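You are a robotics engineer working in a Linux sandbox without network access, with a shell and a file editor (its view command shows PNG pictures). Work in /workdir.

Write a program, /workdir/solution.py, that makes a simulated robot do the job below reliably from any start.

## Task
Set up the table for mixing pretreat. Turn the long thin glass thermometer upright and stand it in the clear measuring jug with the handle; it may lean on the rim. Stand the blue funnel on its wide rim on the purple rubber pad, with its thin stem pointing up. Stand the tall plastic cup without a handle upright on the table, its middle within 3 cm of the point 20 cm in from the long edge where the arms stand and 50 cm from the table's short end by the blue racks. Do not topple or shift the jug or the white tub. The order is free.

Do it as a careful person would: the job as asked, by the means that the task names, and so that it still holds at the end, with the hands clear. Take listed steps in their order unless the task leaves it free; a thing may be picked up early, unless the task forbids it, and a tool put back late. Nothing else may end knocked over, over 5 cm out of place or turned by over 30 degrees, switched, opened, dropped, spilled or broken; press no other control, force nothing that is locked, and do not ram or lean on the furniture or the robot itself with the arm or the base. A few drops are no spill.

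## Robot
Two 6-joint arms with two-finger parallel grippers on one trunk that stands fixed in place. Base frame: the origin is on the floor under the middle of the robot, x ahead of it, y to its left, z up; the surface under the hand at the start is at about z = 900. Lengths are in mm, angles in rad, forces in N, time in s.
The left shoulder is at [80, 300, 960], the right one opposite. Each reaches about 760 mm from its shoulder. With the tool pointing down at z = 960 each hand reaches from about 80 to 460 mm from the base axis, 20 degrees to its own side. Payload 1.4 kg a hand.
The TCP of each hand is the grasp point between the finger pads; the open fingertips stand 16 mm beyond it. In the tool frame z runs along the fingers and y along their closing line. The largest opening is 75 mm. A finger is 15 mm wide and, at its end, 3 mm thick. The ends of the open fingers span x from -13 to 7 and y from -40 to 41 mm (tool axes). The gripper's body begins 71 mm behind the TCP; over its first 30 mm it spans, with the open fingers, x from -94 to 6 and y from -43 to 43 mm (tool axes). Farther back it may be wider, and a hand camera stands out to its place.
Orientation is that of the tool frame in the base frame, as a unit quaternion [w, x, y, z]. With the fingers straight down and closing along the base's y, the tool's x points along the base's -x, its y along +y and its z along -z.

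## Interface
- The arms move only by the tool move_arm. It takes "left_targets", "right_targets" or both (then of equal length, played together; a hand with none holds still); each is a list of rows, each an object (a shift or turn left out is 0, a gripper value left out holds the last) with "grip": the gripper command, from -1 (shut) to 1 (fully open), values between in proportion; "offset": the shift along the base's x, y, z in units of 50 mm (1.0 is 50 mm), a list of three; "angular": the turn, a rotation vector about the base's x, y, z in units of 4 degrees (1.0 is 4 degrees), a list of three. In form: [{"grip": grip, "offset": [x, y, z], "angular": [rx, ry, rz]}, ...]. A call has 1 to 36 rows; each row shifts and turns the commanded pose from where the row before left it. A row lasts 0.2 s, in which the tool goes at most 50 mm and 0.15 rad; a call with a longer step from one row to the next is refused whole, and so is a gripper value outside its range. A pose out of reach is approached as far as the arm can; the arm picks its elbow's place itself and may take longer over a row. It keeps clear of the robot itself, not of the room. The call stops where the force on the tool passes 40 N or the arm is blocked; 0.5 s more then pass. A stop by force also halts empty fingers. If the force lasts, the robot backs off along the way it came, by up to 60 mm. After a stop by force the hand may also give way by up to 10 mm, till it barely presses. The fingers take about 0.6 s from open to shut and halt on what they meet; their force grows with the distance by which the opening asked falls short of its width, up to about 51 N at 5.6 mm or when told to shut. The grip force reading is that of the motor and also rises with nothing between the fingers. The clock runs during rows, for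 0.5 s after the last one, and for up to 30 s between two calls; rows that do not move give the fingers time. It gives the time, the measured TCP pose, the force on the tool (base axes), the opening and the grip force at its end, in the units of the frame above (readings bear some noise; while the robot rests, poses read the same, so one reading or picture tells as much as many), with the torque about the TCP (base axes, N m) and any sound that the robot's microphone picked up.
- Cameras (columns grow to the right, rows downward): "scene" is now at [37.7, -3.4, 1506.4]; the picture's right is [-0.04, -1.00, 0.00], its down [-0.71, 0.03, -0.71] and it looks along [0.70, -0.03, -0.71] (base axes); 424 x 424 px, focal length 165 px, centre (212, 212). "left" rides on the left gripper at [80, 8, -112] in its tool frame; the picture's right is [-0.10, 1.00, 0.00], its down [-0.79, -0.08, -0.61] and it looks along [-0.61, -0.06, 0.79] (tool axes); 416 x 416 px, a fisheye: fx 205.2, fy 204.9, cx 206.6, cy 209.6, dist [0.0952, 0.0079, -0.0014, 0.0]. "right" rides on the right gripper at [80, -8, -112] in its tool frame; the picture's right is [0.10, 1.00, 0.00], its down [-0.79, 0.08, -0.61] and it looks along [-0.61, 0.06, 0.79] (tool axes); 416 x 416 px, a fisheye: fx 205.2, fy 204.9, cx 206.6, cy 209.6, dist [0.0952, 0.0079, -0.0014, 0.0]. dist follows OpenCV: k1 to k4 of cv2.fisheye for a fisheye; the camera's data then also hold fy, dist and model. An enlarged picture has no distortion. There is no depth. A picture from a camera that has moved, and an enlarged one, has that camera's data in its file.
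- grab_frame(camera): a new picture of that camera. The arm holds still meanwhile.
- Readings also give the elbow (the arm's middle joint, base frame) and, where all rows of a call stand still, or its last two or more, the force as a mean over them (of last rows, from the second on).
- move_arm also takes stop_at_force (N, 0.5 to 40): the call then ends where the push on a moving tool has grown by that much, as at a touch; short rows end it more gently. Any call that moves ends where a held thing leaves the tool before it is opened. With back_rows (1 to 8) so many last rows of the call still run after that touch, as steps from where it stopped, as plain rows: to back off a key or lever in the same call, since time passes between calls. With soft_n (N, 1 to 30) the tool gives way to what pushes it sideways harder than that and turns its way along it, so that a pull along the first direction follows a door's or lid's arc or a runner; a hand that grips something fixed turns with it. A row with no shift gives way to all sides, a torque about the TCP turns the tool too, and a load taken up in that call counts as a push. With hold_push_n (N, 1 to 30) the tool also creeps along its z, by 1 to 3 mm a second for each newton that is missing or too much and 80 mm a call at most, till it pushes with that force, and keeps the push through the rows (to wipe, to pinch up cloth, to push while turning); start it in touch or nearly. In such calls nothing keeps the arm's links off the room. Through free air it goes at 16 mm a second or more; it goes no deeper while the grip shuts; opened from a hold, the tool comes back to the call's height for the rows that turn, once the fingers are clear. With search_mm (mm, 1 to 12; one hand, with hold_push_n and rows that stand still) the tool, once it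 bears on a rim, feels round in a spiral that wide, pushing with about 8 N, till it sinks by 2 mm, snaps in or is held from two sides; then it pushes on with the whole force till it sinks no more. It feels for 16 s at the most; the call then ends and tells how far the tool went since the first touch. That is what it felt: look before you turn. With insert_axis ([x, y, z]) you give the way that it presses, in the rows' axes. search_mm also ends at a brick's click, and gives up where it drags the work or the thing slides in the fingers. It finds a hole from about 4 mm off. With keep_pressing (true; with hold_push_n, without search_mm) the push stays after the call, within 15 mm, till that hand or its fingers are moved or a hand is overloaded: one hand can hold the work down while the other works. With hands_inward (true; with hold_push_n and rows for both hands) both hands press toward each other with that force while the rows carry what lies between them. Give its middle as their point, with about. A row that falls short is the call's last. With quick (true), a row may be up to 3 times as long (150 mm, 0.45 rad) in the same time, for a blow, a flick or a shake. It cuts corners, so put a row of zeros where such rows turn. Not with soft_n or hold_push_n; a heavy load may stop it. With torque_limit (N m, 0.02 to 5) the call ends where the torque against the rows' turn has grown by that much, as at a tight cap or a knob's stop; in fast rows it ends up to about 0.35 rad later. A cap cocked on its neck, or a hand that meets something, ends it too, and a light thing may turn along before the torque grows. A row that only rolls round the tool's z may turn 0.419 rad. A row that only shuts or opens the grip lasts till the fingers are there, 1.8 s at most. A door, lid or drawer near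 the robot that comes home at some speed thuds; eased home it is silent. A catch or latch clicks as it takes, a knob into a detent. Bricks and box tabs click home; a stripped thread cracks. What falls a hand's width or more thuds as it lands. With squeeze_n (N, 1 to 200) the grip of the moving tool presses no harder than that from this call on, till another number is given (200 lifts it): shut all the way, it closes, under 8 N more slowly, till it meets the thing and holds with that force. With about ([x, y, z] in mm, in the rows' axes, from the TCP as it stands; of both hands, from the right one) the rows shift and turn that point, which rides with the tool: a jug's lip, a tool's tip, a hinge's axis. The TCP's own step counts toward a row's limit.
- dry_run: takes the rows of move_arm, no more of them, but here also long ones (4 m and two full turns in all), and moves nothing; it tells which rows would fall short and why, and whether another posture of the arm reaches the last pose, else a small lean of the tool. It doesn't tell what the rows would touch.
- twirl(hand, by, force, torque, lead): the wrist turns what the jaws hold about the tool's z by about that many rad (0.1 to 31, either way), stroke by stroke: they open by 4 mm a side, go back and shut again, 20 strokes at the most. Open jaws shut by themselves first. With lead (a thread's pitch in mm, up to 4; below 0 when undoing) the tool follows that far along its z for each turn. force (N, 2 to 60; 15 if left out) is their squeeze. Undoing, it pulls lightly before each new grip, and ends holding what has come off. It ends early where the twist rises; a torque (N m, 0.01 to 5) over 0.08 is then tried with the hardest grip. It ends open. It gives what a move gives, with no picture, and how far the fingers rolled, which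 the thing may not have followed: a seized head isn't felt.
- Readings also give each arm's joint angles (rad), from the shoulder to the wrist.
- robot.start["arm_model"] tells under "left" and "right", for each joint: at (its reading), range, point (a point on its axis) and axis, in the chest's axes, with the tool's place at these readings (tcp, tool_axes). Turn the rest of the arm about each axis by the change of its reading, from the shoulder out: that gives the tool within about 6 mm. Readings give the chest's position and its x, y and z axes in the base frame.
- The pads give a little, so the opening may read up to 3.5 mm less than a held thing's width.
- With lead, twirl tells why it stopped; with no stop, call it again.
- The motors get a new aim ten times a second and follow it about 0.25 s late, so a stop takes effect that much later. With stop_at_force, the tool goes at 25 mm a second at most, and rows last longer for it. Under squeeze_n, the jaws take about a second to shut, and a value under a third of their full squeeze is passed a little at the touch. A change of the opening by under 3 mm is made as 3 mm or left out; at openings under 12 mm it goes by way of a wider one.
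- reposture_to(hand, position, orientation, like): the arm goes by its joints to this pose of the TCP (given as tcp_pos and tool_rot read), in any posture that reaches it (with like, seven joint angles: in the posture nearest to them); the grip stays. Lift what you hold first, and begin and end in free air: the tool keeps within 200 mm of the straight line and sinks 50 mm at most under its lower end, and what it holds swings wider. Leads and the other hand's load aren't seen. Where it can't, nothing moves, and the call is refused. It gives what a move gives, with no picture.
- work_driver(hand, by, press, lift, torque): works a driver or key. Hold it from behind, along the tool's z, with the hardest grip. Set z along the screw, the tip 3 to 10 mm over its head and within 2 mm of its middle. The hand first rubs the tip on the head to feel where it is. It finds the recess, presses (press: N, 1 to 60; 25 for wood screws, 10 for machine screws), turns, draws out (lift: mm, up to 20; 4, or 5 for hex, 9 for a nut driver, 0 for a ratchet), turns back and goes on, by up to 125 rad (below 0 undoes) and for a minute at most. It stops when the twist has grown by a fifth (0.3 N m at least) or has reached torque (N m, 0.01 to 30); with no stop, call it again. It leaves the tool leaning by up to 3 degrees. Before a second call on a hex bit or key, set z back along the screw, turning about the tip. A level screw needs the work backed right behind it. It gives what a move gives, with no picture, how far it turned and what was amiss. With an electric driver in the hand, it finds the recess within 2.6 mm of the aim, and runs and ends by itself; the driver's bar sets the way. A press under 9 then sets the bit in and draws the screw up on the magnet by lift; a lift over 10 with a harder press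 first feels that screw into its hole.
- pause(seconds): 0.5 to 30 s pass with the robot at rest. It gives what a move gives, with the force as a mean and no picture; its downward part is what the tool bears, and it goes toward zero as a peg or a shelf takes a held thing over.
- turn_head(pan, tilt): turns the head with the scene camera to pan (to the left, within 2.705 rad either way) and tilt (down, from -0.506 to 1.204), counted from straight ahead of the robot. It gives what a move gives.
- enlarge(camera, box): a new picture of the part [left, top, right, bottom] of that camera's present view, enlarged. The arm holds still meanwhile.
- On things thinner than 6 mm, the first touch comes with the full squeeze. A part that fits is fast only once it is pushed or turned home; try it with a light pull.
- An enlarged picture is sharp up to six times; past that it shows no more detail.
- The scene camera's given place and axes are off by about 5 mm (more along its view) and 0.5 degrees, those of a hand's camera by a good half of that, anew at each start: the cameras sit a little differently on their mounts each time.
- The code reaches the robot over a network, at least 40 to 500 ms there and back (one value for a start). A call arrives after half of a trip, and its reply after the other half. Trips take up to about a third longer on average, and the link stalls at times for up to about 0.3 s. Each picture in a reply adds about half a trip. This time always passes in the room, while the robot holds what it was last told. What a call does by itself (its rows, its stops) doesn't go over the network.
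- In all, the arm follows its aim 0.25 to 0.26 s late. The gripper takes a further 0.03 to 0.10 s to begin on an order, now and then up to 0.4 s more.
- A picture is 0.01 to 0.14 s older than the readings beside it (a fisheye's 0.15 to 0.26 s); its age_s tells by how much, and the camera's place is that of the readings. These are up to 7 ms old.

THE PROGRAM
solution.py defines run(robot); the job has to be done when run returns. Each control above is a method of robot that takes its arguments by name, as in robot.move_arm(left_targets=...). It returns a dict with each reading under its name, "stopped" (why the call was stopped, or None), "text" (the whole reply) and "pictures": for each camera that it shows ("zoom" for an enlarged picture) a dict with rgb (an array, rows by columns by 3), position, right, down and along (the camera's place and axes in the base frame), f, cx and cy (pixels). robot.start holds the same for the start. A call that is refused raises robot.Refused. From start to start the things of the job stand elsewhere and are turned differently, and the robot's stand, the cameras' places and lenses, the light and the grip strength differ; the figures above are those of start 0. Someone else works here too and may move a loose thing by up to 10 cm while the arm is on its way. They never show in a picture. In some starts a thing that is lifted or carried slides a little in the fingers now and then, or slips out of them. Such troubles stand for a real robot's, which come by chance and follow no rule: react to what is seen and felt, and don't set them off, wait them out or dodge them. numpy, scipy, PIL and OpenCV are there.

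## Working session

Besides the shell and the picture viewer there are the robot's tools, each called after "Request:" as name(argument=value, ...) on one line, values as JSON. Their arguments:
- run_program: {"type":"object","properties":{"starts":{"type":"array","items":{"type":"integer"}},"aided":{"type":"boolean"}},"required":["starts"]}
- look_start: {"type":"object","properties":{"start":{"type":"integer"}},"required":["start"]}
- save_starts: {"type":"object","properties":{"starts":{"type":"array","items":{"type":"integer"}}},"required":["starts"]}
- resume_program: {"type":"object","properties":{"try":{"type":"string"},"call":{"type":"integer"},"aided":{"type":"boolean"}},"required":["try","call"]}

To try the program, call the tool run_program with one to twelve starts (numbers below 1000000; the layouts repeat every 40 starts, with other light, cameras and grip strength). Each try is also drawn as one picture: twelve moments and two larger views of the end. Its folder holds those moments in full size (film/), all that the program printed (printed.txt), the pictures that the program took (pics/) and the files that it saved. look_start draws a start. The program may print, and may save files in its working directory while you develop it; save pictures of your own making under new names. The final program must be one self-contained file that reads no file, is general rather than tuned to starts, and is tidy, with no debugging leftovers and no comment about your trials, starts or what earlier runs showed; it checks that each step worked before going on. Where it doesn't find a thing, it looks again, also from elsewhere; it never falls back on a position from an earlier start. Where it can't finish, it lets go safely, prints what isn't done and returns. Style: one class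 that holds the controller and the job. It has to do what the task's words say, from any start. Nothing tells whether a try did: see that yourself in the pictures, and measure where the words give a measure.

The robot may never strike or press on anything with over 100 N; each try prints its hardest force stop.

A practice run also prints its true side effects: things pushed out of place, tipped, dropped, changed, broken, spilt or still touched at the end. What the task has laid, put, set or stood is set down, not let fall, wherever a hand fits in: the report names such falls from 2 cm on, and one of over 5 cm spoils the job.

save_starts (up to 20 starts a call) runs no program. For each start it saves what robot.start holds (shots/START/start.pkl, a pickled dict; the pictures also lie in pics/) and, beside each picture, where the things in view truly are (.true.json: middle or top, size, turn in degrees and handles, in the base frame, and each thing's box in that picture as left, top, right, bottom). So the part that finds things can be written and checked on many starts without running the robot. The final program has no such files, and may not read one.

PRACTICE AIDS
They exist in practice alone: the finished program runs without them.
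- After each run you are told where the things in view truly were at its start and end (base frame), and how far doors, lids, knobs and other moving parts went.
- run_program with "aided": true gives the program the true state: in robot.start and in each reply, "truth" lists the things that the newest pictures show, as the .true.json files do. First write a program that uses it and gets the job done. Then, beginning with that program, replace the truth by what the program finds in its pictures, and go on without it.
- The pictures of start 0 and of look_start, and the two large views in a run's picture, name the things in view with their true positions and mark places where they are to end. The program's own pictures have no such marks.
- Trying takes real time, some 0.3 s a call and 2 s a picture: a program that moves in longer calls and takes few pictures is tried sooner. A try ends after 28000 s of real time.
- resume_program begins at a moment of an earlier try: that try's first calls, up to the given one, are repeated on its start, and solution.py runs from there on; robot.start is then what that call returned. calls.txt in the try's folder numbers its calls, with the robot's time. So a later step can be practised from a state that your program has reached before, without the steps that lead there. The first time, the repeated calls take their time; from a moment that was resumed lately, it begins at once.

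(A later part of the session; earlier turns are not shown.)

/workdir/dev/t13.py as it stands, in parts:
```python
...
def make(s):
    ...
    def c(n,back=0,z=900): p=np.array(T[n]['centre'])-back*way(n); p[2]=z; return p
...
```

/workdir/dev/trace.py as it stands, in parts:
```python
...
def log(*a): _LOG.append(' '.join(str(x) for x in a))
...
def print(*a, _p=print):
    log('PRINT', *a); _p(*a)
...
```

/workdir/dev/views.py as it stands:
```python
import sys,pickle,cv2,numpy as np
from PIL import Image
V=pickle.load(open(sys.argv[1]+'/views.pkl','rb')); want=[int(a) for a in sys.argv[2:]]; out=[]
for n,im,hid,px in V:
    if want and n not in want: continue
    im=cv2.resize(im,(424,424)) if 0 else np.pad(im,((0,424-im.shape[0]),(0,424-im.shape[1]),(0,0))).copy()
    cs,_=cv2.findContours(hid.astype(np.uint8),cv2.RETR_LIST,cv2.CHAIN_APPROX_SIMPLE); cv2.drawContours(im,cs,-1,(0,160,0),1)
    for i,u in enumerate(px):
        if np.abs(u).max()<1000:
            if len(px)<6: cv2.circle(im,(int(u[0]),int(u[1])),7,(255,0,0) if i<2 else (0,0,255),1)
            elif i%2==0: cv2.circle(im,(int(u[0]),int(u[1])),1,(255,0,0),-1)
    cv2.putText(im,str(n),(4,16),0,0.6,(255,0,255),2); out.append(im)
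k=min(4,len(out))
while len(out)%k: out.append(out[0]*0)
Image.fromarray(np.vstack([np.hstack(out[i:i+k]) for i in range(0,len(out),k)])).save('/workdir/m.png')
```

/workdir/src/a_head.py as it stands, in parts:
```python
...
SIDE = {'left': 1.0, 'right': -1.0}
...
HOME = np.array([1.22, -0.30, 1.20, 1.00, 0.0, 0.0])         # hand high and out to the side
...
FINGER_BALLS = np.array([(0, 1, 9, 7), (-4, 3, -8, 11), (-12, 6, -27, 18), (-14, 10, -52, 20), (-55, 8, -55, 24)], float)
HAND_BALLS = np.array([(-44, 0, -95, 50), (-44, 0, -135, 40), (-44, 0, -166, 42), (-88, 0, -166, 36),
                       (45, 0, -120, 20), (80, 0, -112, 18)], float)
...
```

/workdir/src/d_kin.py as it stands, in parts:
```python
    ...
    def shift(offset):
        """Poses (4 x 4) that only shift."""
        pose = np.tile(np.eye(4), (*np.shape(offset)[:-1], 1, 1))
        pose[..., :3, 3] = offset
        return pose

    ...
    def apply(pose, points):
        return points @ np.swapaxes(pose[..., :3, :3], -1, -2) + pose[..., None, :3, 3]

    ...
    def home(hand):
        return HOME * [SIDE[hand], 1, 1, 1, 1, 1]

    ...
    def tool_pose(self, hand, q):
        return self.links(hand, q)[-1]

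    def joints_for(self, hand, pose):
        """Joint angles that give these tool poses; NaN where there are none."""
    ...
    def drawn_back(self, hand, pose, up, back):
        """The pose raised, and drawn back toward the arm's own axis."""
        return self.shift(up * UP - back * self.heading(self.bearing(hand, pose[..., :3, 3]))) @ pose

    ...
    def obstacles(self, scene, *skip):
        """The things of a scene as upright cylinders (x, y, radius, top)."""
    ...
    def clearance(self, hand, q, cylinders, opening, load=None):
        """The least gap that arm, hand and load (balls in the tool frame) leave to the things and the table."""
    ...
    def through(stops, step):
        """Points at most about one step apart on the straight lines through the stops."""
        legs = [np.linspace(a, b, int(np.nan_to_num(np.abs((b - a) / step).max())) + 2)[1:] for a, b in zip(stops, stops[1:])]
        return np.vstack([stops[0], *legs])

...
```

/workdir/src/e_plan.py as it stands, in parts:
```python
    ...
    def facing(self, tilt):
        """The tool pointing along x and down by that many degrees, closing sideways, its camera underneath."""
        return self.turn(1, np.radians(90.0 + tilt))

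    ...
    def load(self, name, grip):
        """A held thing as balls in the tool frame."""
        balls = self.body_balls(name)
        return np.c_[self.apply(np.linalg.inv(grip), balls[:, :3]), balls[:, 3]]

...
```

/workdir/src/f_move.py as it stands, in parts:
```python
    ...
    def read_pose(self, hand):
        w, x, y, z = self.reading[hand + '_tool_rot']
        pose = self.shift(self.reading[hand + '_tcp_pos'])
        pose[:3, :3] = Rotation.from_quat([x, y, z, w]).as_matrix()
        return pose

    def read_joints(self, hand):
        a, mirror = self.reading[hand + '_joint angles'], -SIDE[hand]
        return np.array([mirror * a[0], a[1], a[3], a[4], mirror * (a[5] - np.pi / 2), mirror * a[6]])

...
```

Request:
run_program(starts=[3,6,7,8,9,10,11,12], aided=true)

```text
start 3: the program ran to its end; ended at 164 s after 86 calls; force stops 0; side effects: none; picture: runs/017_start3/film.png
truly, at the start (base frame, mm): lab thermometer middle [425.0, 23.0, 905.0], turned 78.0 degrees; measuring jug middle [374.0, -219.0, 972.0], turned 7.0 degrees; funnel middle [583.0, 103.0, 962.0], turned 93.0 degrees; rubber pad middle [425.0, 329.0, 906.0], turned -111.0 degrees; plastic cup middle [669.0, 311.0, 970.0], turned -103.0 degrees; white table far end top [680.0, 80.0, 900.0], turned 0.0 degrees; white ink tub middle [803.0, 178.0, 954.0], turned 50.0 degrees; sleeve hoop middle [427.0, -504.0, 989.0], turned -16.0 degrees; sleeve hoop middle [443.0, -510.0, 974.0], turned 0.0 degrees; bar clamp middle [322.0, -704.0, 791.0], turned 0.0 degrees; sleeve platen middle [473.0, -709.0, 941.0], turned 0.0 degrees; clamp jaw middle [259.0, -704.0, 774.0], slid to 0.5 (shut 0.0, open -105.0)
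truly, at the end (base frame, mm): lab thermometer middle [324.0, -184.0, 1052.0], turned 137.0 degrees; measuring jug middle [374.0, -219.0, 972.0], turned 7.0 degrees; funnel middle [406.0, 333.0, 974.0], turned 118.0 degrees; rubber pad middle [425.0, 329.0, 906.0], turned -111.0 degrees; plastic cup middle [493.0, 98.0, 970.0], turned -132.0 degrees; white table far end top [680.0, 80.0, 900.0], turned 0.0 degrees; white ink tub middle [803.0, 178.0, 954.0], turned 50.0 degrees; bar clamp middle [322.0, -704.0, 791.0], turned 0.0 degrees; sleeve hoop middle [427.0, -504.0, 989.0], turned -16.0 degrees; sleeve hoop middle [443.0, -510.0, 974.0], turned 0.0 degrees
truly, parts that move: clamp jaw slides from 0 (shut) to -105 (open) mm: 0.5 at the start, 0.5 to 0.5 on the way, 0.5 at the end
The table is set.

start 6: the program ran to its end; ended at 331 s after 189 calls; force stops 0; side effects: none; picture: runs/017_start6/film.png
truly, at the start (base frame, mm): lab thermometer middle [596.0, -27.0, 905.0], turned 74.0 degrees; measuring jug middle [588.0, -383.0, 972.0], turned 30.0 degrees; funnel middle [749.0, -37.0, 962.0], turned -91.0 degrees; rubber pad middle [523.0, 258.0, 906.0], turned -151.0 degrees; plastic cup middle [692.0, 328.0, 970.0], turned -132.0 degrees; white table far end top [830.0, -70.0, 900.0], turned 0.0 degrees; white ink tub middle [991.0, 206.0, 954.0], turned 52.0 degrees; sleeve hoop middle [577.0, -654.0, 989.0], turned -16.0 degrees; sleeve hoop middle [593.0, -660.0, 974.0], turned 0.0 degrees
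truly, at the end (base frame, mm): lab thermometer middle [536.0, -392.0, 1028.0], turned 175.0 degrees; measuring jug middle [588.0, -383.0, 972.0], turned 30.0 degrees; funnel middle [525.0, 258.0, 974.0], turned -57.0 degrees; rubber pad middle [523.0, 258.0, 906.0], turned -151.0 degrees; plastic cup middle [649.0, -51.0, 970.0], turned -160.0 degrees; white ink tub middle [991.0, 206.0, 954.0], turned 52.0 degrees
Moving the rod: the right hand does not see the rod where it was
Moving the rod: the left hand has no room for its grip
Moving the rod: the left hand has no room for its grip
Moving the rod: the left hand has no room for its grip
The table is set.

start 7: the program ran to its end; ended at 220 s after 119 calls; force stops 0; side effects: none; picture: runs/017_start7/film.png
truly, at the start (base frame, mm): lab thermometer middle [446.0, 36.0, 905.0], turned 100.0 degrees; measuring jug middle [455.0, -291.0, 972.0], turned 15.0 degrees; funnel middle [656.0, -71.0, 962.0], turned 132.0 degrees; rubber pad middle [453.0, 295.0, 906.0], turned -178.0 degrees; plastic cup middle [612.0, 260.0, 970.0], turned -65.0 degrees; white table far end top [730.0, 30.0, 900.0], turned 0.0 degrees; white ink tub middle [846.0, 202.0, 954.0], turned -139.0 degrees; sleeve hoop middle [477.0, -554.0, 989.0], turned -16.0 degrees; sleeve hoop middle [493.0, -560.0, 974.0], turned 0.0 degrees; bar clamp middle [372.0, -754.0, 791.0], turned 0.0 degrees; clamp jaw middle [309.0, -754.0, 774.0], slid to 0.5 (shut 0.0, open -105.0); clamp trigger middle [237.0, -754.0, 691.0], turned to -0.0 degrees (shut 0.0, open 24.0); sleeve platen middle [523.0, -759.0, 941.0], turned 0.0 degrees
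truly, at the end (base frame, mm): lab thermometer middle [403.0, -295.0, 1024.0], turned -175.0 degrees; measuring jug middle [461.0, -285.0, 972.0], turned 9.0 degrees; funnel middle [438.0, 294.0, 974.0], turned 165.0 degrees; rubber pad middle [453.0, 295.0, 906.0], turned -179.0 degrees; plastic cup middle [551.0, 51.0, 970.0], turned -91.0 degrees; white table far end top [730.0, 30.0, 900.0], turned 0.0 degrees; white ink tub middle [846.0, 202.0, 954.0], turned -139.0 degrees; bar clamp middle [372.0, -754.0, 791.0], turned 0.0 degrees; sleeve hoop middle [481.0, -564.0, 989.0], turned -14.0 degrees
truly, parts that move: clamp jaw slides from 0 (shut) to -105 (open) mm: 0.5 at the start, 0.5 to 0.5 on the way, 0.5 at the end; clamp trigger turns from 0 (shut) to 24 (open) degrees: -0 at the start, -0 to -0 on the way, -0 at the end
Moving the cup: the left hand does not see the cup where it was
Moving the rod: the left arm stopped: stopped in row 14 (left hand): the held thing left the tool; the commanded pose is now the measured one
The table is set.

start 8: the program ran to its end; ended at 155 s after 104 calls; force stops 0; side effects: none; picture: runs/017_start8/film.png
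truly, at the start (base frame, mm): lab thermometer middle [436.0, 44.0, 905.0], turned -96.0 degrees; measuring jug middle [476.0, -279.0, 972.0], turned 24.0 degrees; funnel middle [592.0, 67.0, 962.0], turned -132.0 degrees; rubber pad middle [468.0, 299.0, 906.0], turned -88.0 degrees; plastic cup middle [691.0, 306.0, 970.0], turned -5.0 degrees; white table far end top [680.0, -20.0, 900.0], turned 0.0 degrees; white ink tub middle [826.0, 200.0, 954.0], turned 177.0 degrees; sleeve hoop middle [427.0, -604.0, 989.0], turned -16.0 degrees; sleeve hoop middle [443.0, -610.0, 974.0], turned 0.0 degrees; bar clamp middle [322.0, -804.0, 791.0], turned 0.0 degrees; sleeve platen middle [473.0, -809.0, 941.0], turned 0.0 degrees
truly, at the end (base frame, mm): lab thermometer middle [435.0, -258.0, 1028.0], turned 131.0 degrees; measuring jug middle [476.0, -279.0, 972.0], turned 24.0 degrees; funnel middle [472.0, 285.0, 974.0], turned -104.0 degrees; rubber pad middle [468.0, 299.0, 906.0], turned -88.0 degrees; plastic cup middle [511.0, -4.0, 970.0], turned -42.0 degrees; white table far end top [680.0, -20.0, 900.0], turned 0.0 degrees; white ink tub middle [826.0, 200.0, 954.0], turned 177.0 degrees; sleeve hoop middle [427.0, -604.0, 989.0], turned -16.0 degrees; bar clamp middle [322.0, -804.0, 791.0], turned 0.0 degrees; sleeve hoop middle [443.0, -610.0, 974.0], turned 0.0 degrees
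The table is set.

start 9: the program ran to its end; ended at 270 s after 139 calls; force stops 0; side effects: none; picture: runs/017_start9/film.png
truly, at the start (base frame, mm): lab thermometer middle [470.0, 1.0, 905.0], turned -102.0 degrees; measuring jug middle [481.0, -322.0, 972.0], turned -30.0 degrees; funnel middle [599.0, 7.0, 962.0], turned 96.0 degrees; rubber pad middle [501.0, 227.0, 906.0], turned 18.0 degrees; plastic cup middle [715.0, 173.0, 970.0], turned -13.0 degrees; white table far end top [730.0, -170.0, 900.0], turned 0.0 degrees; white ink tub middle [933.0, 44.0, 954.0], turned 141.0 degrees
truly, at the end (base frame, mm): lab thermometer middle [506.0, -320.0, 1028.0], turned -7.0 degrees; measuring jug middle [481.0, -322.0, 972.0], turned -29.0 degrees; funnel middle [502.0, 233.0, 974.0], turned 117.0 degrees; rubber pad middle [501.0, 227.0, 906.0], turned 18.0 degrees; plastic cup middle [556.0, -148.0, 970.0], turned -44.0 degrees; white table far end top [730.0, -170.0, 900.0], turned 0.0 degrees; white ink tub middle [933.0, 44.0, 954.0], turned 141.0 degrees
Moving the rod: the right arm stopped: stopped in row 6 (right hand): the held thing left the tool; the commanded pose is now the measured one
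The table is set.

start 10: the program ran to its end; ended at 264 s after 123 calls; force stops 0; side effects: none; picture: runs/017_start10/film.png
truly, at the start (base frame, mm): lab thermometer middle [523.0, -5.0, 905.0], turned -102.0 degrees; measuring jug middle [549.0, -348.0, 972.0], turned 50.0 degrees; funnel middle [680.0, 41.0, 962.0], turned -13.0 degrees; rubber pad middle [542.0, 270.0, 906.0], turned 46.0 degrees; plastic cup middle [697.0, 187.0, 970.0], turned -107.0 degrees; white table far end top [830.0, -70.0, 900.0], turned 0.0 degrees; white ink tub middle [955.0, 176.0, 954.0], turned 102.0 degrees
truly, at the end (base frame, mm): lab thermometer middle [502.0, -361.0, 1028.0], turned 180.0 degrees; measuring jug middle [549.0, -348.0, 972.0], turned 50.0 degrees; funnel middle [539.0, 268.0, 974.0], turned 8.0 degrees; rubber pad middle [542.0, 270.0, 906.0], turned 46.0 degrees; plastic cup middle [642.0, -48.0, 970.0], turned -142.0 degrees; white ink tub middle [955.0, 176.0, 954.0], turned 102.0 degrees
Moving the funnel: the left hand has no room for its grip
The table is set.

start 11: the program ran to its end; ended at 207 s after 107 calls; force stops 0; side effects: none; picture: runs/017_start11/film.png
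truly, at the start (base frame, mm): lab thermometer middle [431.0, 5.0, 905.0], turned 88.0 degrees; measuring jug middle [377.0, -337.0, 972.0], turned 18.0 degrees; funnel middle [597.0, -20.0, 962.0], turned 96.0 degrees; rubber pad middle [397.0, 258.0, 906.0], turned 79.0 degrees; plastic cup middle [643.0, 285.0, 970.0], turned -94.0 degrees; white table far end top [680.0, -20.0, 900.0], turned 0.0 degrees; white ink tub middle [687.0, 140.0, 954.0], turned 62.0 degrees; sleeve hoop middle [427.0, -604.0, 989.0], turned -16.0 degrees; sleeve hoop middle [443.0, -610.0, 974.0], turned 0.0 degrees; bar clamp middle [322.0, -804.0, 791.0], turned 0.0 degrees; sleeve platen middle [473.0, -809.0, 941.0], turned 0.0 degrees; lid middle [687.0, 140.0, 1006.0], turned 62.0 degrees
truly, at the end (base frame, mm): lab thermometer middle [393.0, -318.0, 1028.0], turned 33.0 degrees; measuring jug middle [377.0, -337.0, 972.0], turned 18.0 degrees; funnel middle [375.0, 263.0, 974.0], turned 122.0 degrees; rubber pad middle [397.0, 258.0, 906.0], turned 79.0 degrees; plastic cup middle [485.0, -3.0, 970.0], turned -133.0 degrees; white table far end top [680.0, -20.0, 900.0], turned 0.0 degrees; white ink tub middle [687.0, 140.0, 954.0], turned 62.0 degrees; sleeve hoop middle [427.0, -604.0, 989.0], turned -16.0 degrees; bar clamp middle [322.0, -804.0, 791.0], turned 0.0 degrees; sleeve hoop middle [443.0, -610.0, 974.0], turned 0.0 degrees
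The table is set.

start 12: the program ran to its end; ended at 240 s after 145 calls; force stops 0; side effects: none; picture: runs/017_start12/film.png
truly, at the start (base frame, mm): lab thermometer middle [422.0, -136.0, 905.0], turned -40.0 degrees; measuring jug middle [415.0, -332.0, 972.0], turned -178.0 degrees; funnel middle [721.0, -90.0, 962.0], turned -22.0 degrees; rubber pad middle [381.0, 121.0, 906.0], turned 3.0 degrees; plastic cup middle [620.0, 261.0, 970.0], turned -94.0 degrees; white table far end top [680.0, -20.0, 900.0], turned 0.0 degrees; white ink tub middle [815.0, 134.0, 954.0], turned -163.0 degrees; sleeve hoop middle [427.0, -604.0, 989.0], turned -16.0 degrees; sleeve hoop middle [443.0, -610.0, 974.0], turned 0.0 degrees; bar clamp middle [322.0, -804.0, 791.0], turned 0.0 degrees; sleeve platen middle [473.0, -809.0, 941.0], turned 0.0 degrees
truly, at the end (base frame, mm): lab thermometer middle [391.0, -367.0, 1052.0], turned -132.0 degrees; measuring jug middle [415.0, -332.0, 972.0], turned -178.0 degrees; funnel middle [383.0, 119.0, 974.0], turned 13.0 degrees; rubber pad middle [381.0, 121.0, 906.0], turned 3.0 degrees; plastic cup middle [493.0, -2.0, 970.0], turned -121.0 degrees; white ink tub middle [815.0, 134.0, 954.0], turned -163.0 degrees; sleeve hoop middle [427.0, -604.0, 989.0], turned -16.0 degrees; bar clamp middle [322.0, -804.0, 791.0], turned 0.0 degrees; sleeve hoop middle [443.0, -610.0, 974.0], turned 0.0 degrees
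Moving the rod: the right hand does not see the rod where it was
Moving the cup: the left hand has no room for its grip
The table is set.
```

```bash
cd /workdir; cat > dev/lg.sh <<'E'
# usage: lg.sh run from to
grep -v "  settle" /workdir/runs/$1/log.txt | sed "s/'//g; s/ \+/ /g; s/\[ /[/g; s/, /,/g; s/\.0\b//g; s/tcp moves/mv/" | sed -n "${2:-1},${3:-999}p" | cut -c1-175
E
sh dev/lg.sh 017_start7 | grep -v -E "held \[|shut" | tail -26; echo; sh dev/lg.sh 017_start6 | grep -E -A3 "MAKE rod" | grep -v "^--" | head -30
```

```text
PRINT Moving the cup: the left hand does not see the cup where it was
#40 76s RECOVER None
#45 82s SURVEY {pad: [456,294,912,100,0,0],jug: [449,-284,900],tub: [850,204,900],rod: [475,-110,905,-17,99,0],funnel: [452,293,912],cup: [703,285,900]} [funnel]
#45 82s MAKE cup left cost 0.2 tilt 32 [-1.8 47. 137. ] to [553.2 48.9 900. ]
#48 91s sight [-0. -0.2 -0.2 -0.5 -0.7 -1.1] [3.9 0.1] [79.1 91.6 71.8] mv [1.3 0.9 5.2] TRUE [700,284,970] y-64 t0 z[900,1040]
#50 93s sight [-0. -0.1 -0.2 -0.7 -0.7 -1.1] [0.1 0.2] [70.6 99. 59. ] mv [0.4 0.3 -0.5] TRUE [700,284,970] y-64 t0 z[900,1040]
#69 121s SURVEY {pad: [456,294,912,100,0,0],jug: [449,-284,900],tub: [850,204,900],rod: [475,-110,905,-17,99,0],funnel: [452,293,912],cup: [554,53,900]} [cup,funnel]
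#69 121s MAKE rod left cost 1.3 tilt 75 [258.4 -0. 12.6] to [646.3 -151. 905. -0.9 0.5 0. ]
#72 132s sight [0.1 -0. -0.1 -0.5 -0.7 -1. ] [-0.3 -0.3 4.1] [yellow] [76.2] mv [2.4 1.4 0.4] TRUE [446,36,905] y100 t0 z[900,911]
#74 134s sight [0.1 -0. -0. -0.4 -0.7 -0.6] [1.3 -0.1 4.1] [yellow] [57.5] mv [-0.3 0.1 -0.1] TRUE [446,36,905] y100 t0 z[900,911]
#77 140s touch True [432.4 144.4 917.6] err [0.2 -0.3 -0.7] calls 2
#78 140s sight [0.1 -0.1 -0.1 -0.5 -0.7 -0.3] [-0.5 -0.4 4.8] [yellow] [68.2] mv [0.5 0. 0. ] TRUE [446,36,905] y100 t0 z[900,911]
PRINT Moving the rod: the left arm stopped: stopped in row 14 (left hand): the held thing left the tool; the commanded pose is now the measured one
#81 150s RECOVER stopped in row 14 (left hand): the held thing left the tool; the commanded pose is now the measured one
#88 160s SURVEY {pad: [456,294,912,100,0,0],jug: [449,-284,900],tub: [850,204,900],rod: [619,-148,905,-80,60,0],funnel: [452,293,912],cup: [554,53,900]} [cup,funnel]
#88 160s MAKE rod right cost 1.2 tilt 77 [207.9 0. 12.6] to [449.4 -284.3 900. 0. 0. 1. ]
#92 174s sight [-0. 0. 0.1 0.5 -0.1 1.5] [0.1 0.2 4.4] [] [65.6] mv [-2.1 -2.6 -0.5] TRUE [494,-60,906] y144 t0 z[900,911]
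#94 176s sight [-0.1 0. 0.1 0.4 0.2 1.4] [-3.9 1.4 3.9] [yellow] [58.4] mv [0.9 -0.2 0.1] TRUE [494,-60,906] y144 t0 z[900,911]
#97 181s touch True [448.1 -22.4 917.6] err [-0.3 0.3 1.5] calls 2
#98 181s sight [-0. 0.1 0.1 0.1 -0.2 0.6] [-1.3 -1.7 4. ] [] [59.9] mv [1. 1.9 0.1] TRUE [494,-60,906] y144 t0 z[900,911]
#103 199s jug at [449.1 -283.9] [-0.3 0.5] TRUE [461,-285,972] y9 t0 z[900,1045]
#104 199s rod [-3.8 5.9 -3.7] [-3.3 0.7] 2 end-jug [14.5 1.9 186.6] way [-19.1 1.9] mid [434.9 -279.2 1233.8] TRUE [436,-285,1234
#107 202s rod [-0.7 0.4 -0.1] [-0. 0.] 2 end-jug [-1.4 0.8 190. ] way [-13.6 -0.4] mid [427.3 -283.6 1238.7] TRUE [428,-289,1239
#109 206s rod [1.5 0.6 -1.8] [0.4 -0.2] 2 end-jug [-13.1 0.8 45.6] way [-12.7 -0.9] mid [416.9 -284.4 1094.4] TRUE [418,-290,1093
#119 218s SURVEY {pad: [456,294,912,100,0,0],jug: [449,-284,900],tub: [850,204,900],funnel: [452,293,912],cup: [554,53,900],rod: [494,-283,906,-60,-4,80]} [cup,funnel,rod]
PRINT The table is set.

#11 17s MAKE rod right cost 4.6 tilt 61 [83.3 1.8 12.6] to [499.4 -223.9 905. 0. 1. 0. ]
#14 36s sight [0.2 -0. 0. 0.7 -1.2 0.6] [0.6 -0.8 3.7] [red] [74.9] mv [-5.5 3.9 -0.6] TRUE [596,-27,905] y74 t0 z[900,911]
#17 39s sight [0.2 -0. 0. 0.8 -1.3 0.6] [1. -0.3 4.9] [] [0.6] mv [-0.4 0.1 -0.1] TRUE [522,-39,906] y75 t0 z[900,911]
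PRINT Moving the rod: the right hand does not see the rod where it was
#47 94s MAKE rod left cost 4.9 tilt 49 [215. 1.7 11.8] to [732.6 -123.9 905. -0.9 0.5 0. ]
#50 105s sight [-0.4 0.6 0.6 1.1 -3.6 -7.5] [0.8 3.4 4.1] [red,yellow] [56.7] mv [-8.2 9.2 -13.6] TRUE [522,-39,906] y75 t0 z[900,911]
#52 107s sight [-0.4 0.7 0.7 1.5 -3.5 -7.1] [5. -1.4 3.5] [yellow] [48.3] mv [-1.6 0.2 -0.6] TRUE [522,-39,906] y75 t0 z[900,911]
#56 111s sight [-0.4 0.7 0.7 1.8 -3.6 -6.8] [2.8 -4.4 3.8] [yellow] [40.9] mv [-1.1 0.6 -1. ] TRUE [522,-39,906] y75 t0 z[900,911]
#66 126s MAKE rod left cost 6 tilt 49 [240. 1.7 11.8] to [732.5 -183.9 905. -0.9 0.5 0. ]
#69 137s sight [0.1 0.3 0.5 2.8 -1.2 -3.1] [0.8 -0.9 4.2] [yellow] [70.] mv [-12.6 8.6 -8.3] TRUE [522,-39,906] y75 t0 z[900,911]
#73 141s sight [0.1 0.3 0.6 3. -1.4 -3.3] [0.5 -2.8 5.6] [yellow] [82.7] mv [-0.5 0.9 -0.9] TRUE [522,-39,906] y75 t0 z[900,911]
#77 145s sight [0.2 0.4 0.7 3.5 -1.6 -3.1] [2.7 -5.9 6.2] [yellow] [77.9] mv [-1.3 1.5 -1.8] TRUE [522,-39,906] y75 t0 z[900,911]
#83 155s MAKE rod left cost 6.4 tilt 49 [215. 1.7 11.8] to [732.6 -123.9 905. -0.9 0.5 0. ]
#86 167s sight [-0.4 0.6 0.6 1. -3.3 -7.2] [0.8 3.1 3.8] [red,yellow] [58.8] mv [-8. 8.4 -12.6] TRUE [522,-39,906] y75 t0 z[900,911]
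#89 170s sight [-0.4 0.6 0.7 1.6 -3.4 -7.1] [5.8 -4.6 3.5] [yellow] [48.8] mv [-2.2 1.1 -1.4] TRUE [522,-39,906] y75 t0 z[900,911]
PRINT Moving the rod: the left hand has no room for its grip
#94 178s MAKE rod left cost 7.5 tilt 49 [240. 1.7 11.8] to [732.5 -183.9 905. -0.9 0.5 0. ]
#98 191s sight [0.1 0.3 0.5 2.8 -1.2 -3.1] [0.8 -1. 4.1] [yellow] [72.] mv [-12.2 8.7 -8.4] TRUE [522,-39,906] y75 t0 z[900,911]
#102 196s sight [0.2 0.4 0.6 2.6 -2.4 -6.7] [-3.3 4.1 2.7] [red,yellow] [40.2] mv [-0.5 4.3 -2.8] TRUE [522,-39,906] y75 t0 z[900,911]
#107 203s touch True [529.4 55.3 916.8] err [-1.6 0.3 -1.8] calls 2
#131 228s MAKE rod right cost 3.3 tilt 77 [257.9 0. 12.6] to [568.8 -392.2 900. 0. 0. 1. ]
#135 246s sight [0.2 -0.1 -0. 0.5 -1.4 -0.6] [0.8 -0.6 4.1] [yellow] [74.7] mv [-4.2 3.9 -1.4] TRUE [623,-118,905] y150 t0 z[900,911]
#138 249s sight [0.2 -0.1 -0. 0.5 -1.5 -0.2] [1.2 -1.3 4.1] [yellow] [69.5] mv [-0.3 -0.1 0. ] TRUE [623,-118,905] y150 t0 z[900,911]
#142 254s touch True [523.8 -63.3 917.6] err [0.4 0.7 -4.2] calls 2
```

View /workdir/runs/017_start7/film.png

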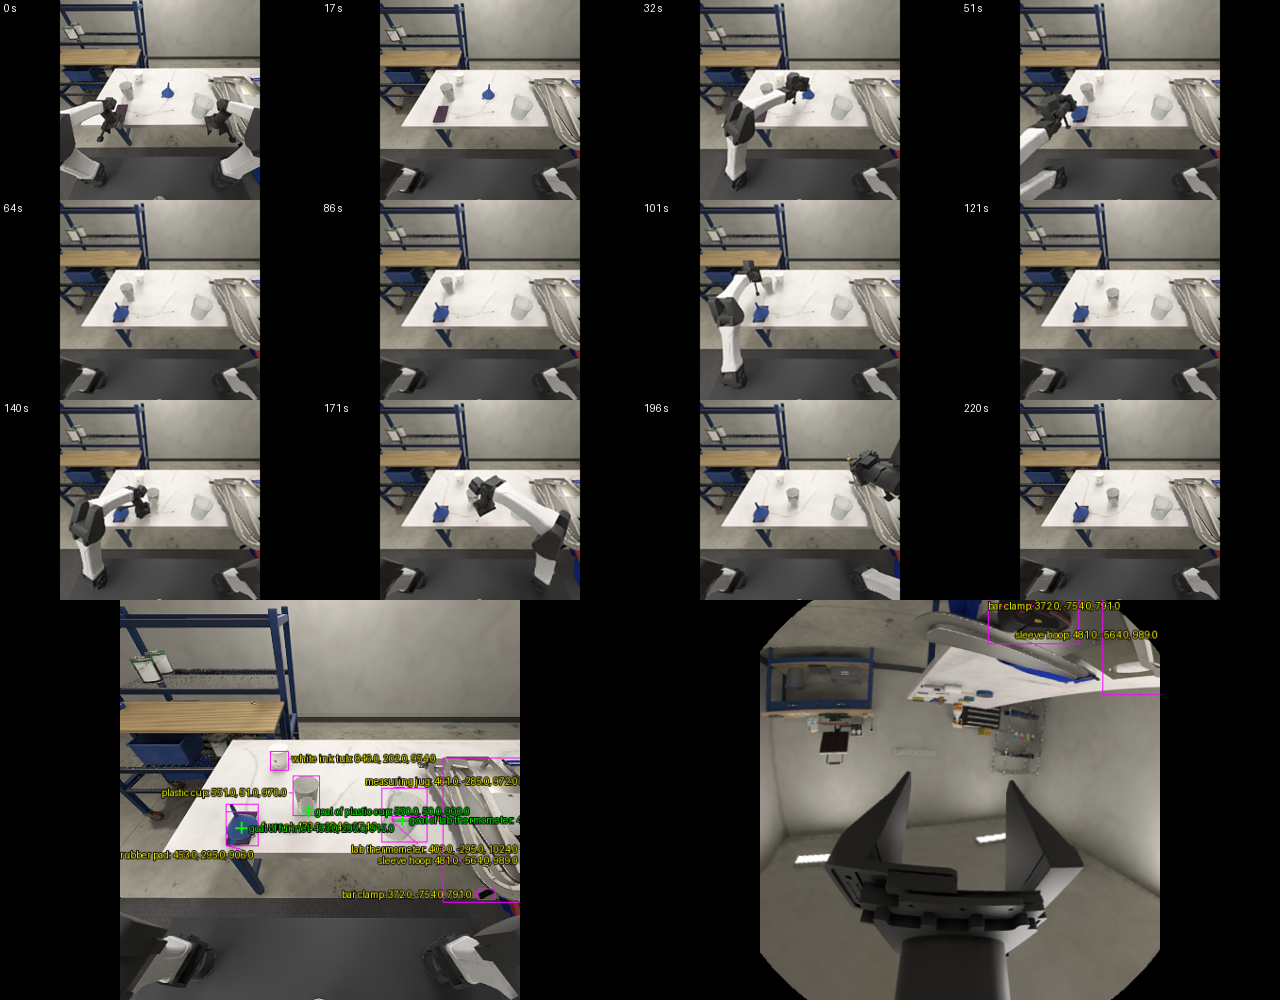

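```bash
cd /workdir && cat > dev/t22.py <<'E'
import sys,pickle,json,numpy as np
sys.path.insert(0,'dev')
exec(open('dev/t13.py').read().split('def sim')[0])
exec(''.join(open('src/'+f).read() for f in ('a_head.py','b_optics.py','c_find.py','d_kin.py','e_plan.py','f_move.py')))
np.set_printoptions(precision=0,suppress=True,linewidth=200)
seen=set()
for s in range(40):
    J=make(s); J.reading=pickle.load(open(f'shots/{s}/start.pkl','rb')); o=[]
    for h in SIDE:
        q=J.read_joints(h); p=J.read_pose(h); cyl=J.obstacles(J.scene)
        path=J.through([q, np.append(q[0], HOME[1:]), J.home(h)], 0.04)
        o+=[h[0],p[:3,3],np.degrees(q).round(),'gap0 %.0f min %.0f'%(J.clearance(h,q,cyl,75),J.clearance(h,path,cyl,75).min())]
    if s<14 or s>36: print(s,*o, J.corner[:2])
E
python3 dev/t22.py; head -3 runs/017_start7/calls.txt; python3 dev/mont.py m.png 3 420 shots/7/pics/000_scene.png shots/7/pics/000_right.png shots/7/pics/000_left.png
```

```text
0 l [ 306.  300. 1033.] [ 0.  5. 87. 88.  0.  0.] gap0 148 min 139 r [ 237. -463. 1035.] [-36.   1.  91.  88.   0. -36.] gap0 -13 min -13 [300. 500.]
1 l [307. 301. 885.] [ -0.   8. 118.  54.  -1.   0.] gap0 -1 min -1 r [ 308. -300.  884.] [  0.   8. 118.  53.   0.  -0.] gap0 -2 min -2 [400. 400.]
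2 l [ 306.  300. 1033.] [-0.  5. 87. 88. -1.  0.] gap0 146 min 139 r [ 238. -461. 1034.] [-36.   1.  91.  88.  -0. -36.] gap0 33 min 33 [300. 300.]
3 l [ 305.  301. 1033.] [-0.  5. 87. 88. -0.  0.] gap0 117 min 117 r [ 237. -463. 1034.] [-36.   1.  91.  87.   0. -36.] gap0 -27 min -27 [300. 600.]
4 l [ 306.  298. 1033.] [-0.  5. 87. 87.  0.  0.] gap0 146 min 139 r [ 237. -464. 1035.] [-36.   1.  91.  88.   0. -36.] gap0 -13 min -14 [300. 500.]
5 l [397. 300. 885.] [-0. 27. 93. 60. -0.  0.] gap0 -1 min -1 r [ 305. -298.  884.] [  0.   8. 118.  54.  -0.  -0.] gap0 -2 min -3 [350. 250.]
6 l [308. 303. 884.] [  0.   8. 118.  53.  -0.   0.] gap0 -2 min -2 r [ 397. -303.  884.] [-0. 27. 93. 60.  0. -0.] gap0 -21 min -24 [450. 450.]
7 l [305. 299. 884.] [ -0.   8. 118.  54.   0.   0.] gap0 -2 min -2 r [ 293. -377.  874.] [-16.   8. 120.  51.   0. -16.] gap0 -43 min -64 [350. 550.]
8 l [ 306.  298. 1033.] [-0.  5. 87. 87.  0.  0.] gap0 147 min 139 r [ 239. -462. 1034.] [-36.   1.  91.  87.  -0. -36.] gap0 -13 min -13 [300. 500.]
9 l [308. 302. 885.] [  0.   8. 118.  53.  -0.   0.] gap0 -1 min -1 r [ 301. -246.  884.] [ 11.   8. 119.  53.   0.  11.] gap0 -32 min -55 [350. 350.]
10 l [395. 303. 888.] [ 0. 27. 93. 61. -0.  0.] gap0 2 min 2 r [ 307. -300.  885.] [ -0.   8. 118.  53.  -1.  -0.] gap0 -2 min -6 [450. 450.]
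11 l [ 303.  301. 1032.] [-0.  5. 88. 88. -0.  0.] gap0 111 min 111 r [ 237. -463. 1035.] [-36.   1.  91.  87.   0. -36.] gap0 -13 min -14 [300. 500.]
12 l [ 303.  300. 1032.] [ 0.  5. 87. 88.  0.  0.] gap0 139 min 139 r [ 237. -463. 1034.] [-36.   1.  91.  88.   0. -36.] gap0 -13 min -13 [300. 500.]
13 l [ 306.  299. 1033.] [-0.  5. 87. 88.  1.  0.] gap0 127 min 127 r [ 239. -462. 1034.] [-36.   1.  91.  87.  -0. -36.] gap0 -13 min -13 [300. 500.]
37 l [306. 300. 886.] [ -0.   8. 118.  54.  -0.   0.] gap0 -1 min -1 r [ 307. -300.  885.] [ -0.   8. 118.  53.  -1.  -1.] gap0 -1 min -1 [400. 300.]
38 l [ 307.  300. 1032.] [ 0.  5. 88. 87.  0.  0.] gap0 145 min 139 r [ 237. -462. 1034.] [-36.   1.  91.  88.   0. -36.] gap0 29 min 29 [300. 450.]
39 l [ 303.  300. 1033.] [ 0.  5. 87. 88.  0.  0.] gap0 114 min 114 r [ 237. -464. 1034.] [-36.   1.  91.  87.   1. -37.] gap0 -13 min -15 [300. 500.]
1 1.4 s move_arm
2 7.0 s move_arm
3 7.9 s reposture_to
```

View /workdir/m.png

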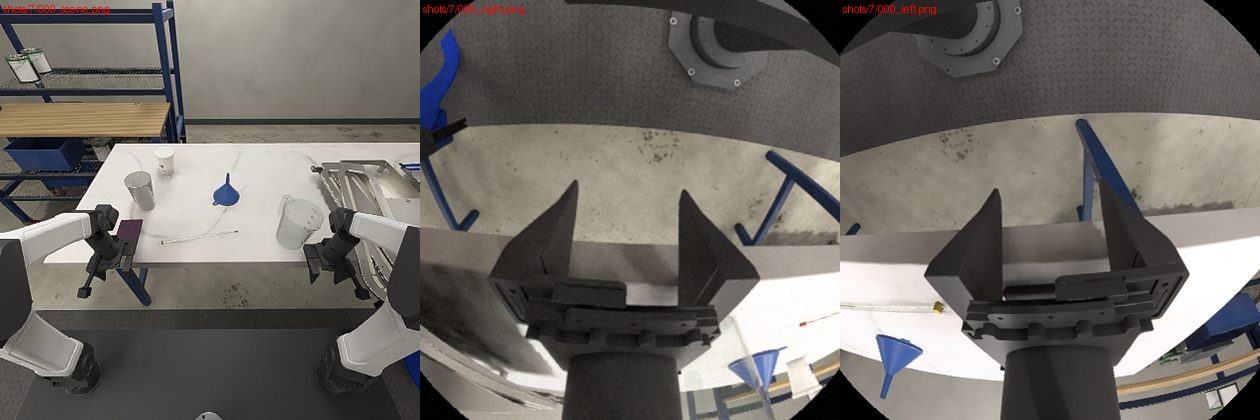

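```bash
cd /workdir && cat > dev/t23.py <<'E'
import sys,pickle,json,numpy as np
exec(open('dev/t13.py').read().split('def sim')[0])
exec(''.join(open('src/'+f).read() for f in ('a_head.py','b_optics.py','c_find.py','d_kin.py','e_plan.py','f_move.py')))
np.set_printoptions(precision=2,suppress=True,linewidth=200)
J=make(7); h='left'
def ext(path):
    T=J.tool_pose(h,path); b=np.vstack([FINGER_BALLS,HAND_BALLS]); c=J.apply(T,b[:,:3]); r=c[...,0]-60+b[:,3]; low=c[...,2]-b[:,3]
    cam=c[:,-1]
    return np.where(low<1065,r,0).max(1).round(), np.c_[cam[:,0]-60,cam[:,2]].round()[::4].tolist()
for z,r in ((885,245),(1033,245),(885,337)):
    P=J.shift([60+r,300,z])@J.facing(89); q0=J.joints_for(h,P); 
    if np.isnan(q0[0]): q0=np.radians([0,5,87,88,0,0])
    for mid in ([-0.25,1.75,1.45],[-0.45,1.55,1.45]):
      for top in ([-0.55,1.35,1.45],):
        q1=J.joints_for(h,J.drawn_back(h,P,10,45)) if z<1000 else q0
        st=[q0,q1,np.r_[0,mid,0,0],np.r_[0,top,0,0],np.r_[0,HOME[1:]]]
        print(z,r,mid,top,[J.tool_pose(h,q)[[0,2],3].round().tolist() for q in st]); print('   ',*ext(J.through(st,0.1)))
E
python3 dev/t23.py
```

```text
885 245 [-0.25, 1.75, 1.45] [-0.55, 1.35, 1.45] [[305.0, 885.0], [260.0, 895.0], [257.0, 1049.0], [235.0, 1214.0], [370.0, 1292.0]]
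    [366. 344. 321. 323. 298. 294. 276. 222.   0.   0.   0.   0.   0.   0.   0.   0.   0.] [[163.0, 996.0], [123.0, 1061.0], [89.0, 1164.0], [66.0, 1228.0], [178.0, 1253.0]]
885 245 [-0.45, 1.55, 1.45] [-0.55, 1.35, 1.45] [[305.0, 885.0], [260.0, 895.0], [254.0, 1138.0], [235.0, 1214.0], [370.0, 1292.0]]
    [366. 344. 321. 300. 302. 299. 250. 234.   0.   0.   0.   0.   0.   0.   0.   0.   0.] [[163.0, 996.0], [127.0, 1059.0], [87.0, 1165.0], [66.0, 1228.0], [178.0, 1253.0]]
1033 245 [-0.25, 1.75, 1.45] [-0.55, 1.35, 1.45] [[306.0, 1034.0], [306.0, 1034.0], [257.0, 1049.0], [235.0, 1214.0], [370.0, 1292.0]]
    [276. 276. 263. 249. 235. 222.   0.   0.   0.   0.   0.   0.   0.   0.   0.] [[166.0, 1146.0], [114.0, 1146.0], [59.0, 1204.0], [122.0, 1240.0]]
1033 245 [-0.45, 1.55, 1.45] [-0.55, 1.35, 1.45] [[306.0, 1034.0], [306.0, 1034.0], [254.0, 1138.0], [235.0, 1214.0], [370.0, 1292.0]]
    [276. 276. 268. 243.   0.   0.   0.   0.   0.   0.   0.   0.   0.   0.   0.] [[166.0, 1146.0], [117.0, 1172.0], [53.0, 1205.0], [122.0, 1240.0]]
885 337 [-0.25, 1.75, 1.45] [-0.55, 1.35, 1.45] [[397.0, 885.0], [352.0, 895.0], [257.0, 1049.0], [235.0, 1214.0], [370.0, 1292.0]]
    [458. 443. 428. 413. 400. 358. 341. 321. 245. 222.   0.   0.   0.   0.   0.   0.   0.   0.   0.] [[255.0, 996.0], [198.0, 1033.0], [123.0, 1126.0], [59.0, 1204.0], [122.0, 1240.0]]
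885 337 [-0.45, 1.55, 1.45] [-0.55, 1.35, 1.45] [[397.0, 885.0], [352.0, 895.0], [254.0, 1138.0], [235.0, 1214.0], [370.0, 1292.0]]
    [458. 443. 428. 413. 379. 370. 356. 296. 271.   0.   0.   0.   0.   0.   0.   0.   0.   0.   0.] [[255.0, 996.0], [204.0, 1034.0], [144.0, 1136.0], [53.0, 1205.0], [122.0, 1240.0]]
```

```bash
cd /workdir && python3 dev/views.py runs/017_start6 14 50 52 56 69 73 77 102; grep -B7 "no room" runs/017_start10/log.txt runs/017_start12/log.txt | cut -d: -f2- | cut -c24-200; grep -B5 "left the tool; the commanded pose is now the measured one" runs/017_start9/log.txt | cut -c1-180 | head -8;  grep -A2 "RECOVER stopped" runs/017_start9/log.txt | cut -c1-200
```

```text
, 0], 'rod': [554, 145, 905, -20, -98, 0], 'funnel': [671, 46, 900], 'cup': [697, 189, 900], 'jug': [542, -356, 900], 'tub': [955, 179, 900]} []
t-#11 19s MAKE funnel left cost 0.9 tilt 32 [ -1.7   0.  107.1] to [539.8 270.2 912. ]
t-#14 33s   sight [-0.2 -0.3 -0.  -2.  -0.7  0.3] [11.3  0.6] [92.2 22.9 65.6] tcp moves [ 5.  -1.4  9.3] TRUE [680.0, 41.0, 962.0] y-13.0 t0 z[900.0, 1025.0]
: the left hand has no room for its grip

t-#97 174s     settle [ 378.8 -372.3 1149.7] err [-1.4  1.  -0.8] calls 1
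t-#98 175s     settle [ 378.8 -372.3 1136.7] err [-0.8  0.8 -0.1] calls 1
, 0], 'jug': [426, -338, 900], 'tub': [813, 127, 900], 'funnel': [371, 111, 912], 'cup': [616, 253, 900], 'rod': [404, -354, 905, -12, -10, 99]} ['funnel', 'rod']
t-#106 183s MAKE cup left cost 0.1 tilt 50 [ -4.7 -47.3 139.4] to [496.7 -10.1 900. ]
t-#109 191s   sight [-0.3 -1.1 -0.9 -0.2  1.4  2.1] [ 6.2 -0.6] [69.4 34.4 67.5] tcp moves [-2.1 -5.  14.7] TRUE [620.0, 261.0, 970.0] y-94.0 t0 z[900.0, 1040.0]
t-#112 195s     settle [ 586.6  218.  1078.1] err [-0.2 -0.2  0.6] calls 3
t-#113 195s   sight [-0.3 -1.  -0.8  0.6  1.4  1.6] [4.1 0.3] [42.5 70.3 68.9] tcp moves [-3.3 -0.  -2.9] TRUE [620.0, 261.0, 970.0] y-94.0 t0 z[900.0, 1040.0]
he left hand has no room for its grip
#65 133s   sight [-0.2  0.1  0.3  1.2  1.7 -1. ] [-1.2 -0.6  4.3] ['yellow'] [63.3] tcp moves [0.4 0.4 0.1] TRUE [514.0, -94.0, 905.0] y149.0 t0 z[900.0, 911.0]
#66 135s     settle [444.4 -49.8 931.6] err [-0.3  0.6  0.8] calls 1
#68 139s     touch True [444.4 -49.8 917.6] err [0.2 1.3 0.2] calls 2
#69 139s   sight [-0.2  0.1  0.3  1.2  1.7 -1. ] [-0.6 -0.3  4.3] ['yellow'] [61.3] tcp moves [0.3 0.2 0.1] TRUE [514.0, -94.0, 905.0] y149.0 t0 z[900.0, 911.0]
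#70 143s   shut w 10.1 23.8
PRINT Moving the rod: the right arm stopped: stopped in row 6 (right hand): the held thing left the tool; the commanded pose is now the measured one
#71 146s RECOVER stopped in row 6 (right hand): the held thing left the tool; the commanded pose is now the measured one
#71 146s RECOVER stopped in row 6 (right hand): the held thing left the tool; the commanded pose is now the measured one
#73 149s     settle [424.5 -63.  986.2] err [-0.2 -1.4 -3.8] calls 1
#79 160s SURVEY {'pad': [501, 228, 912, 94, 34, 0], 'jug': [469, -314, 900], 'tub': [936, 46, 900], 'rod': [637, -170, 905, -86, 50, 0], 'funnel': [511, 227, 912], 'cup': [718, 175, 900]} ['funnel']
```

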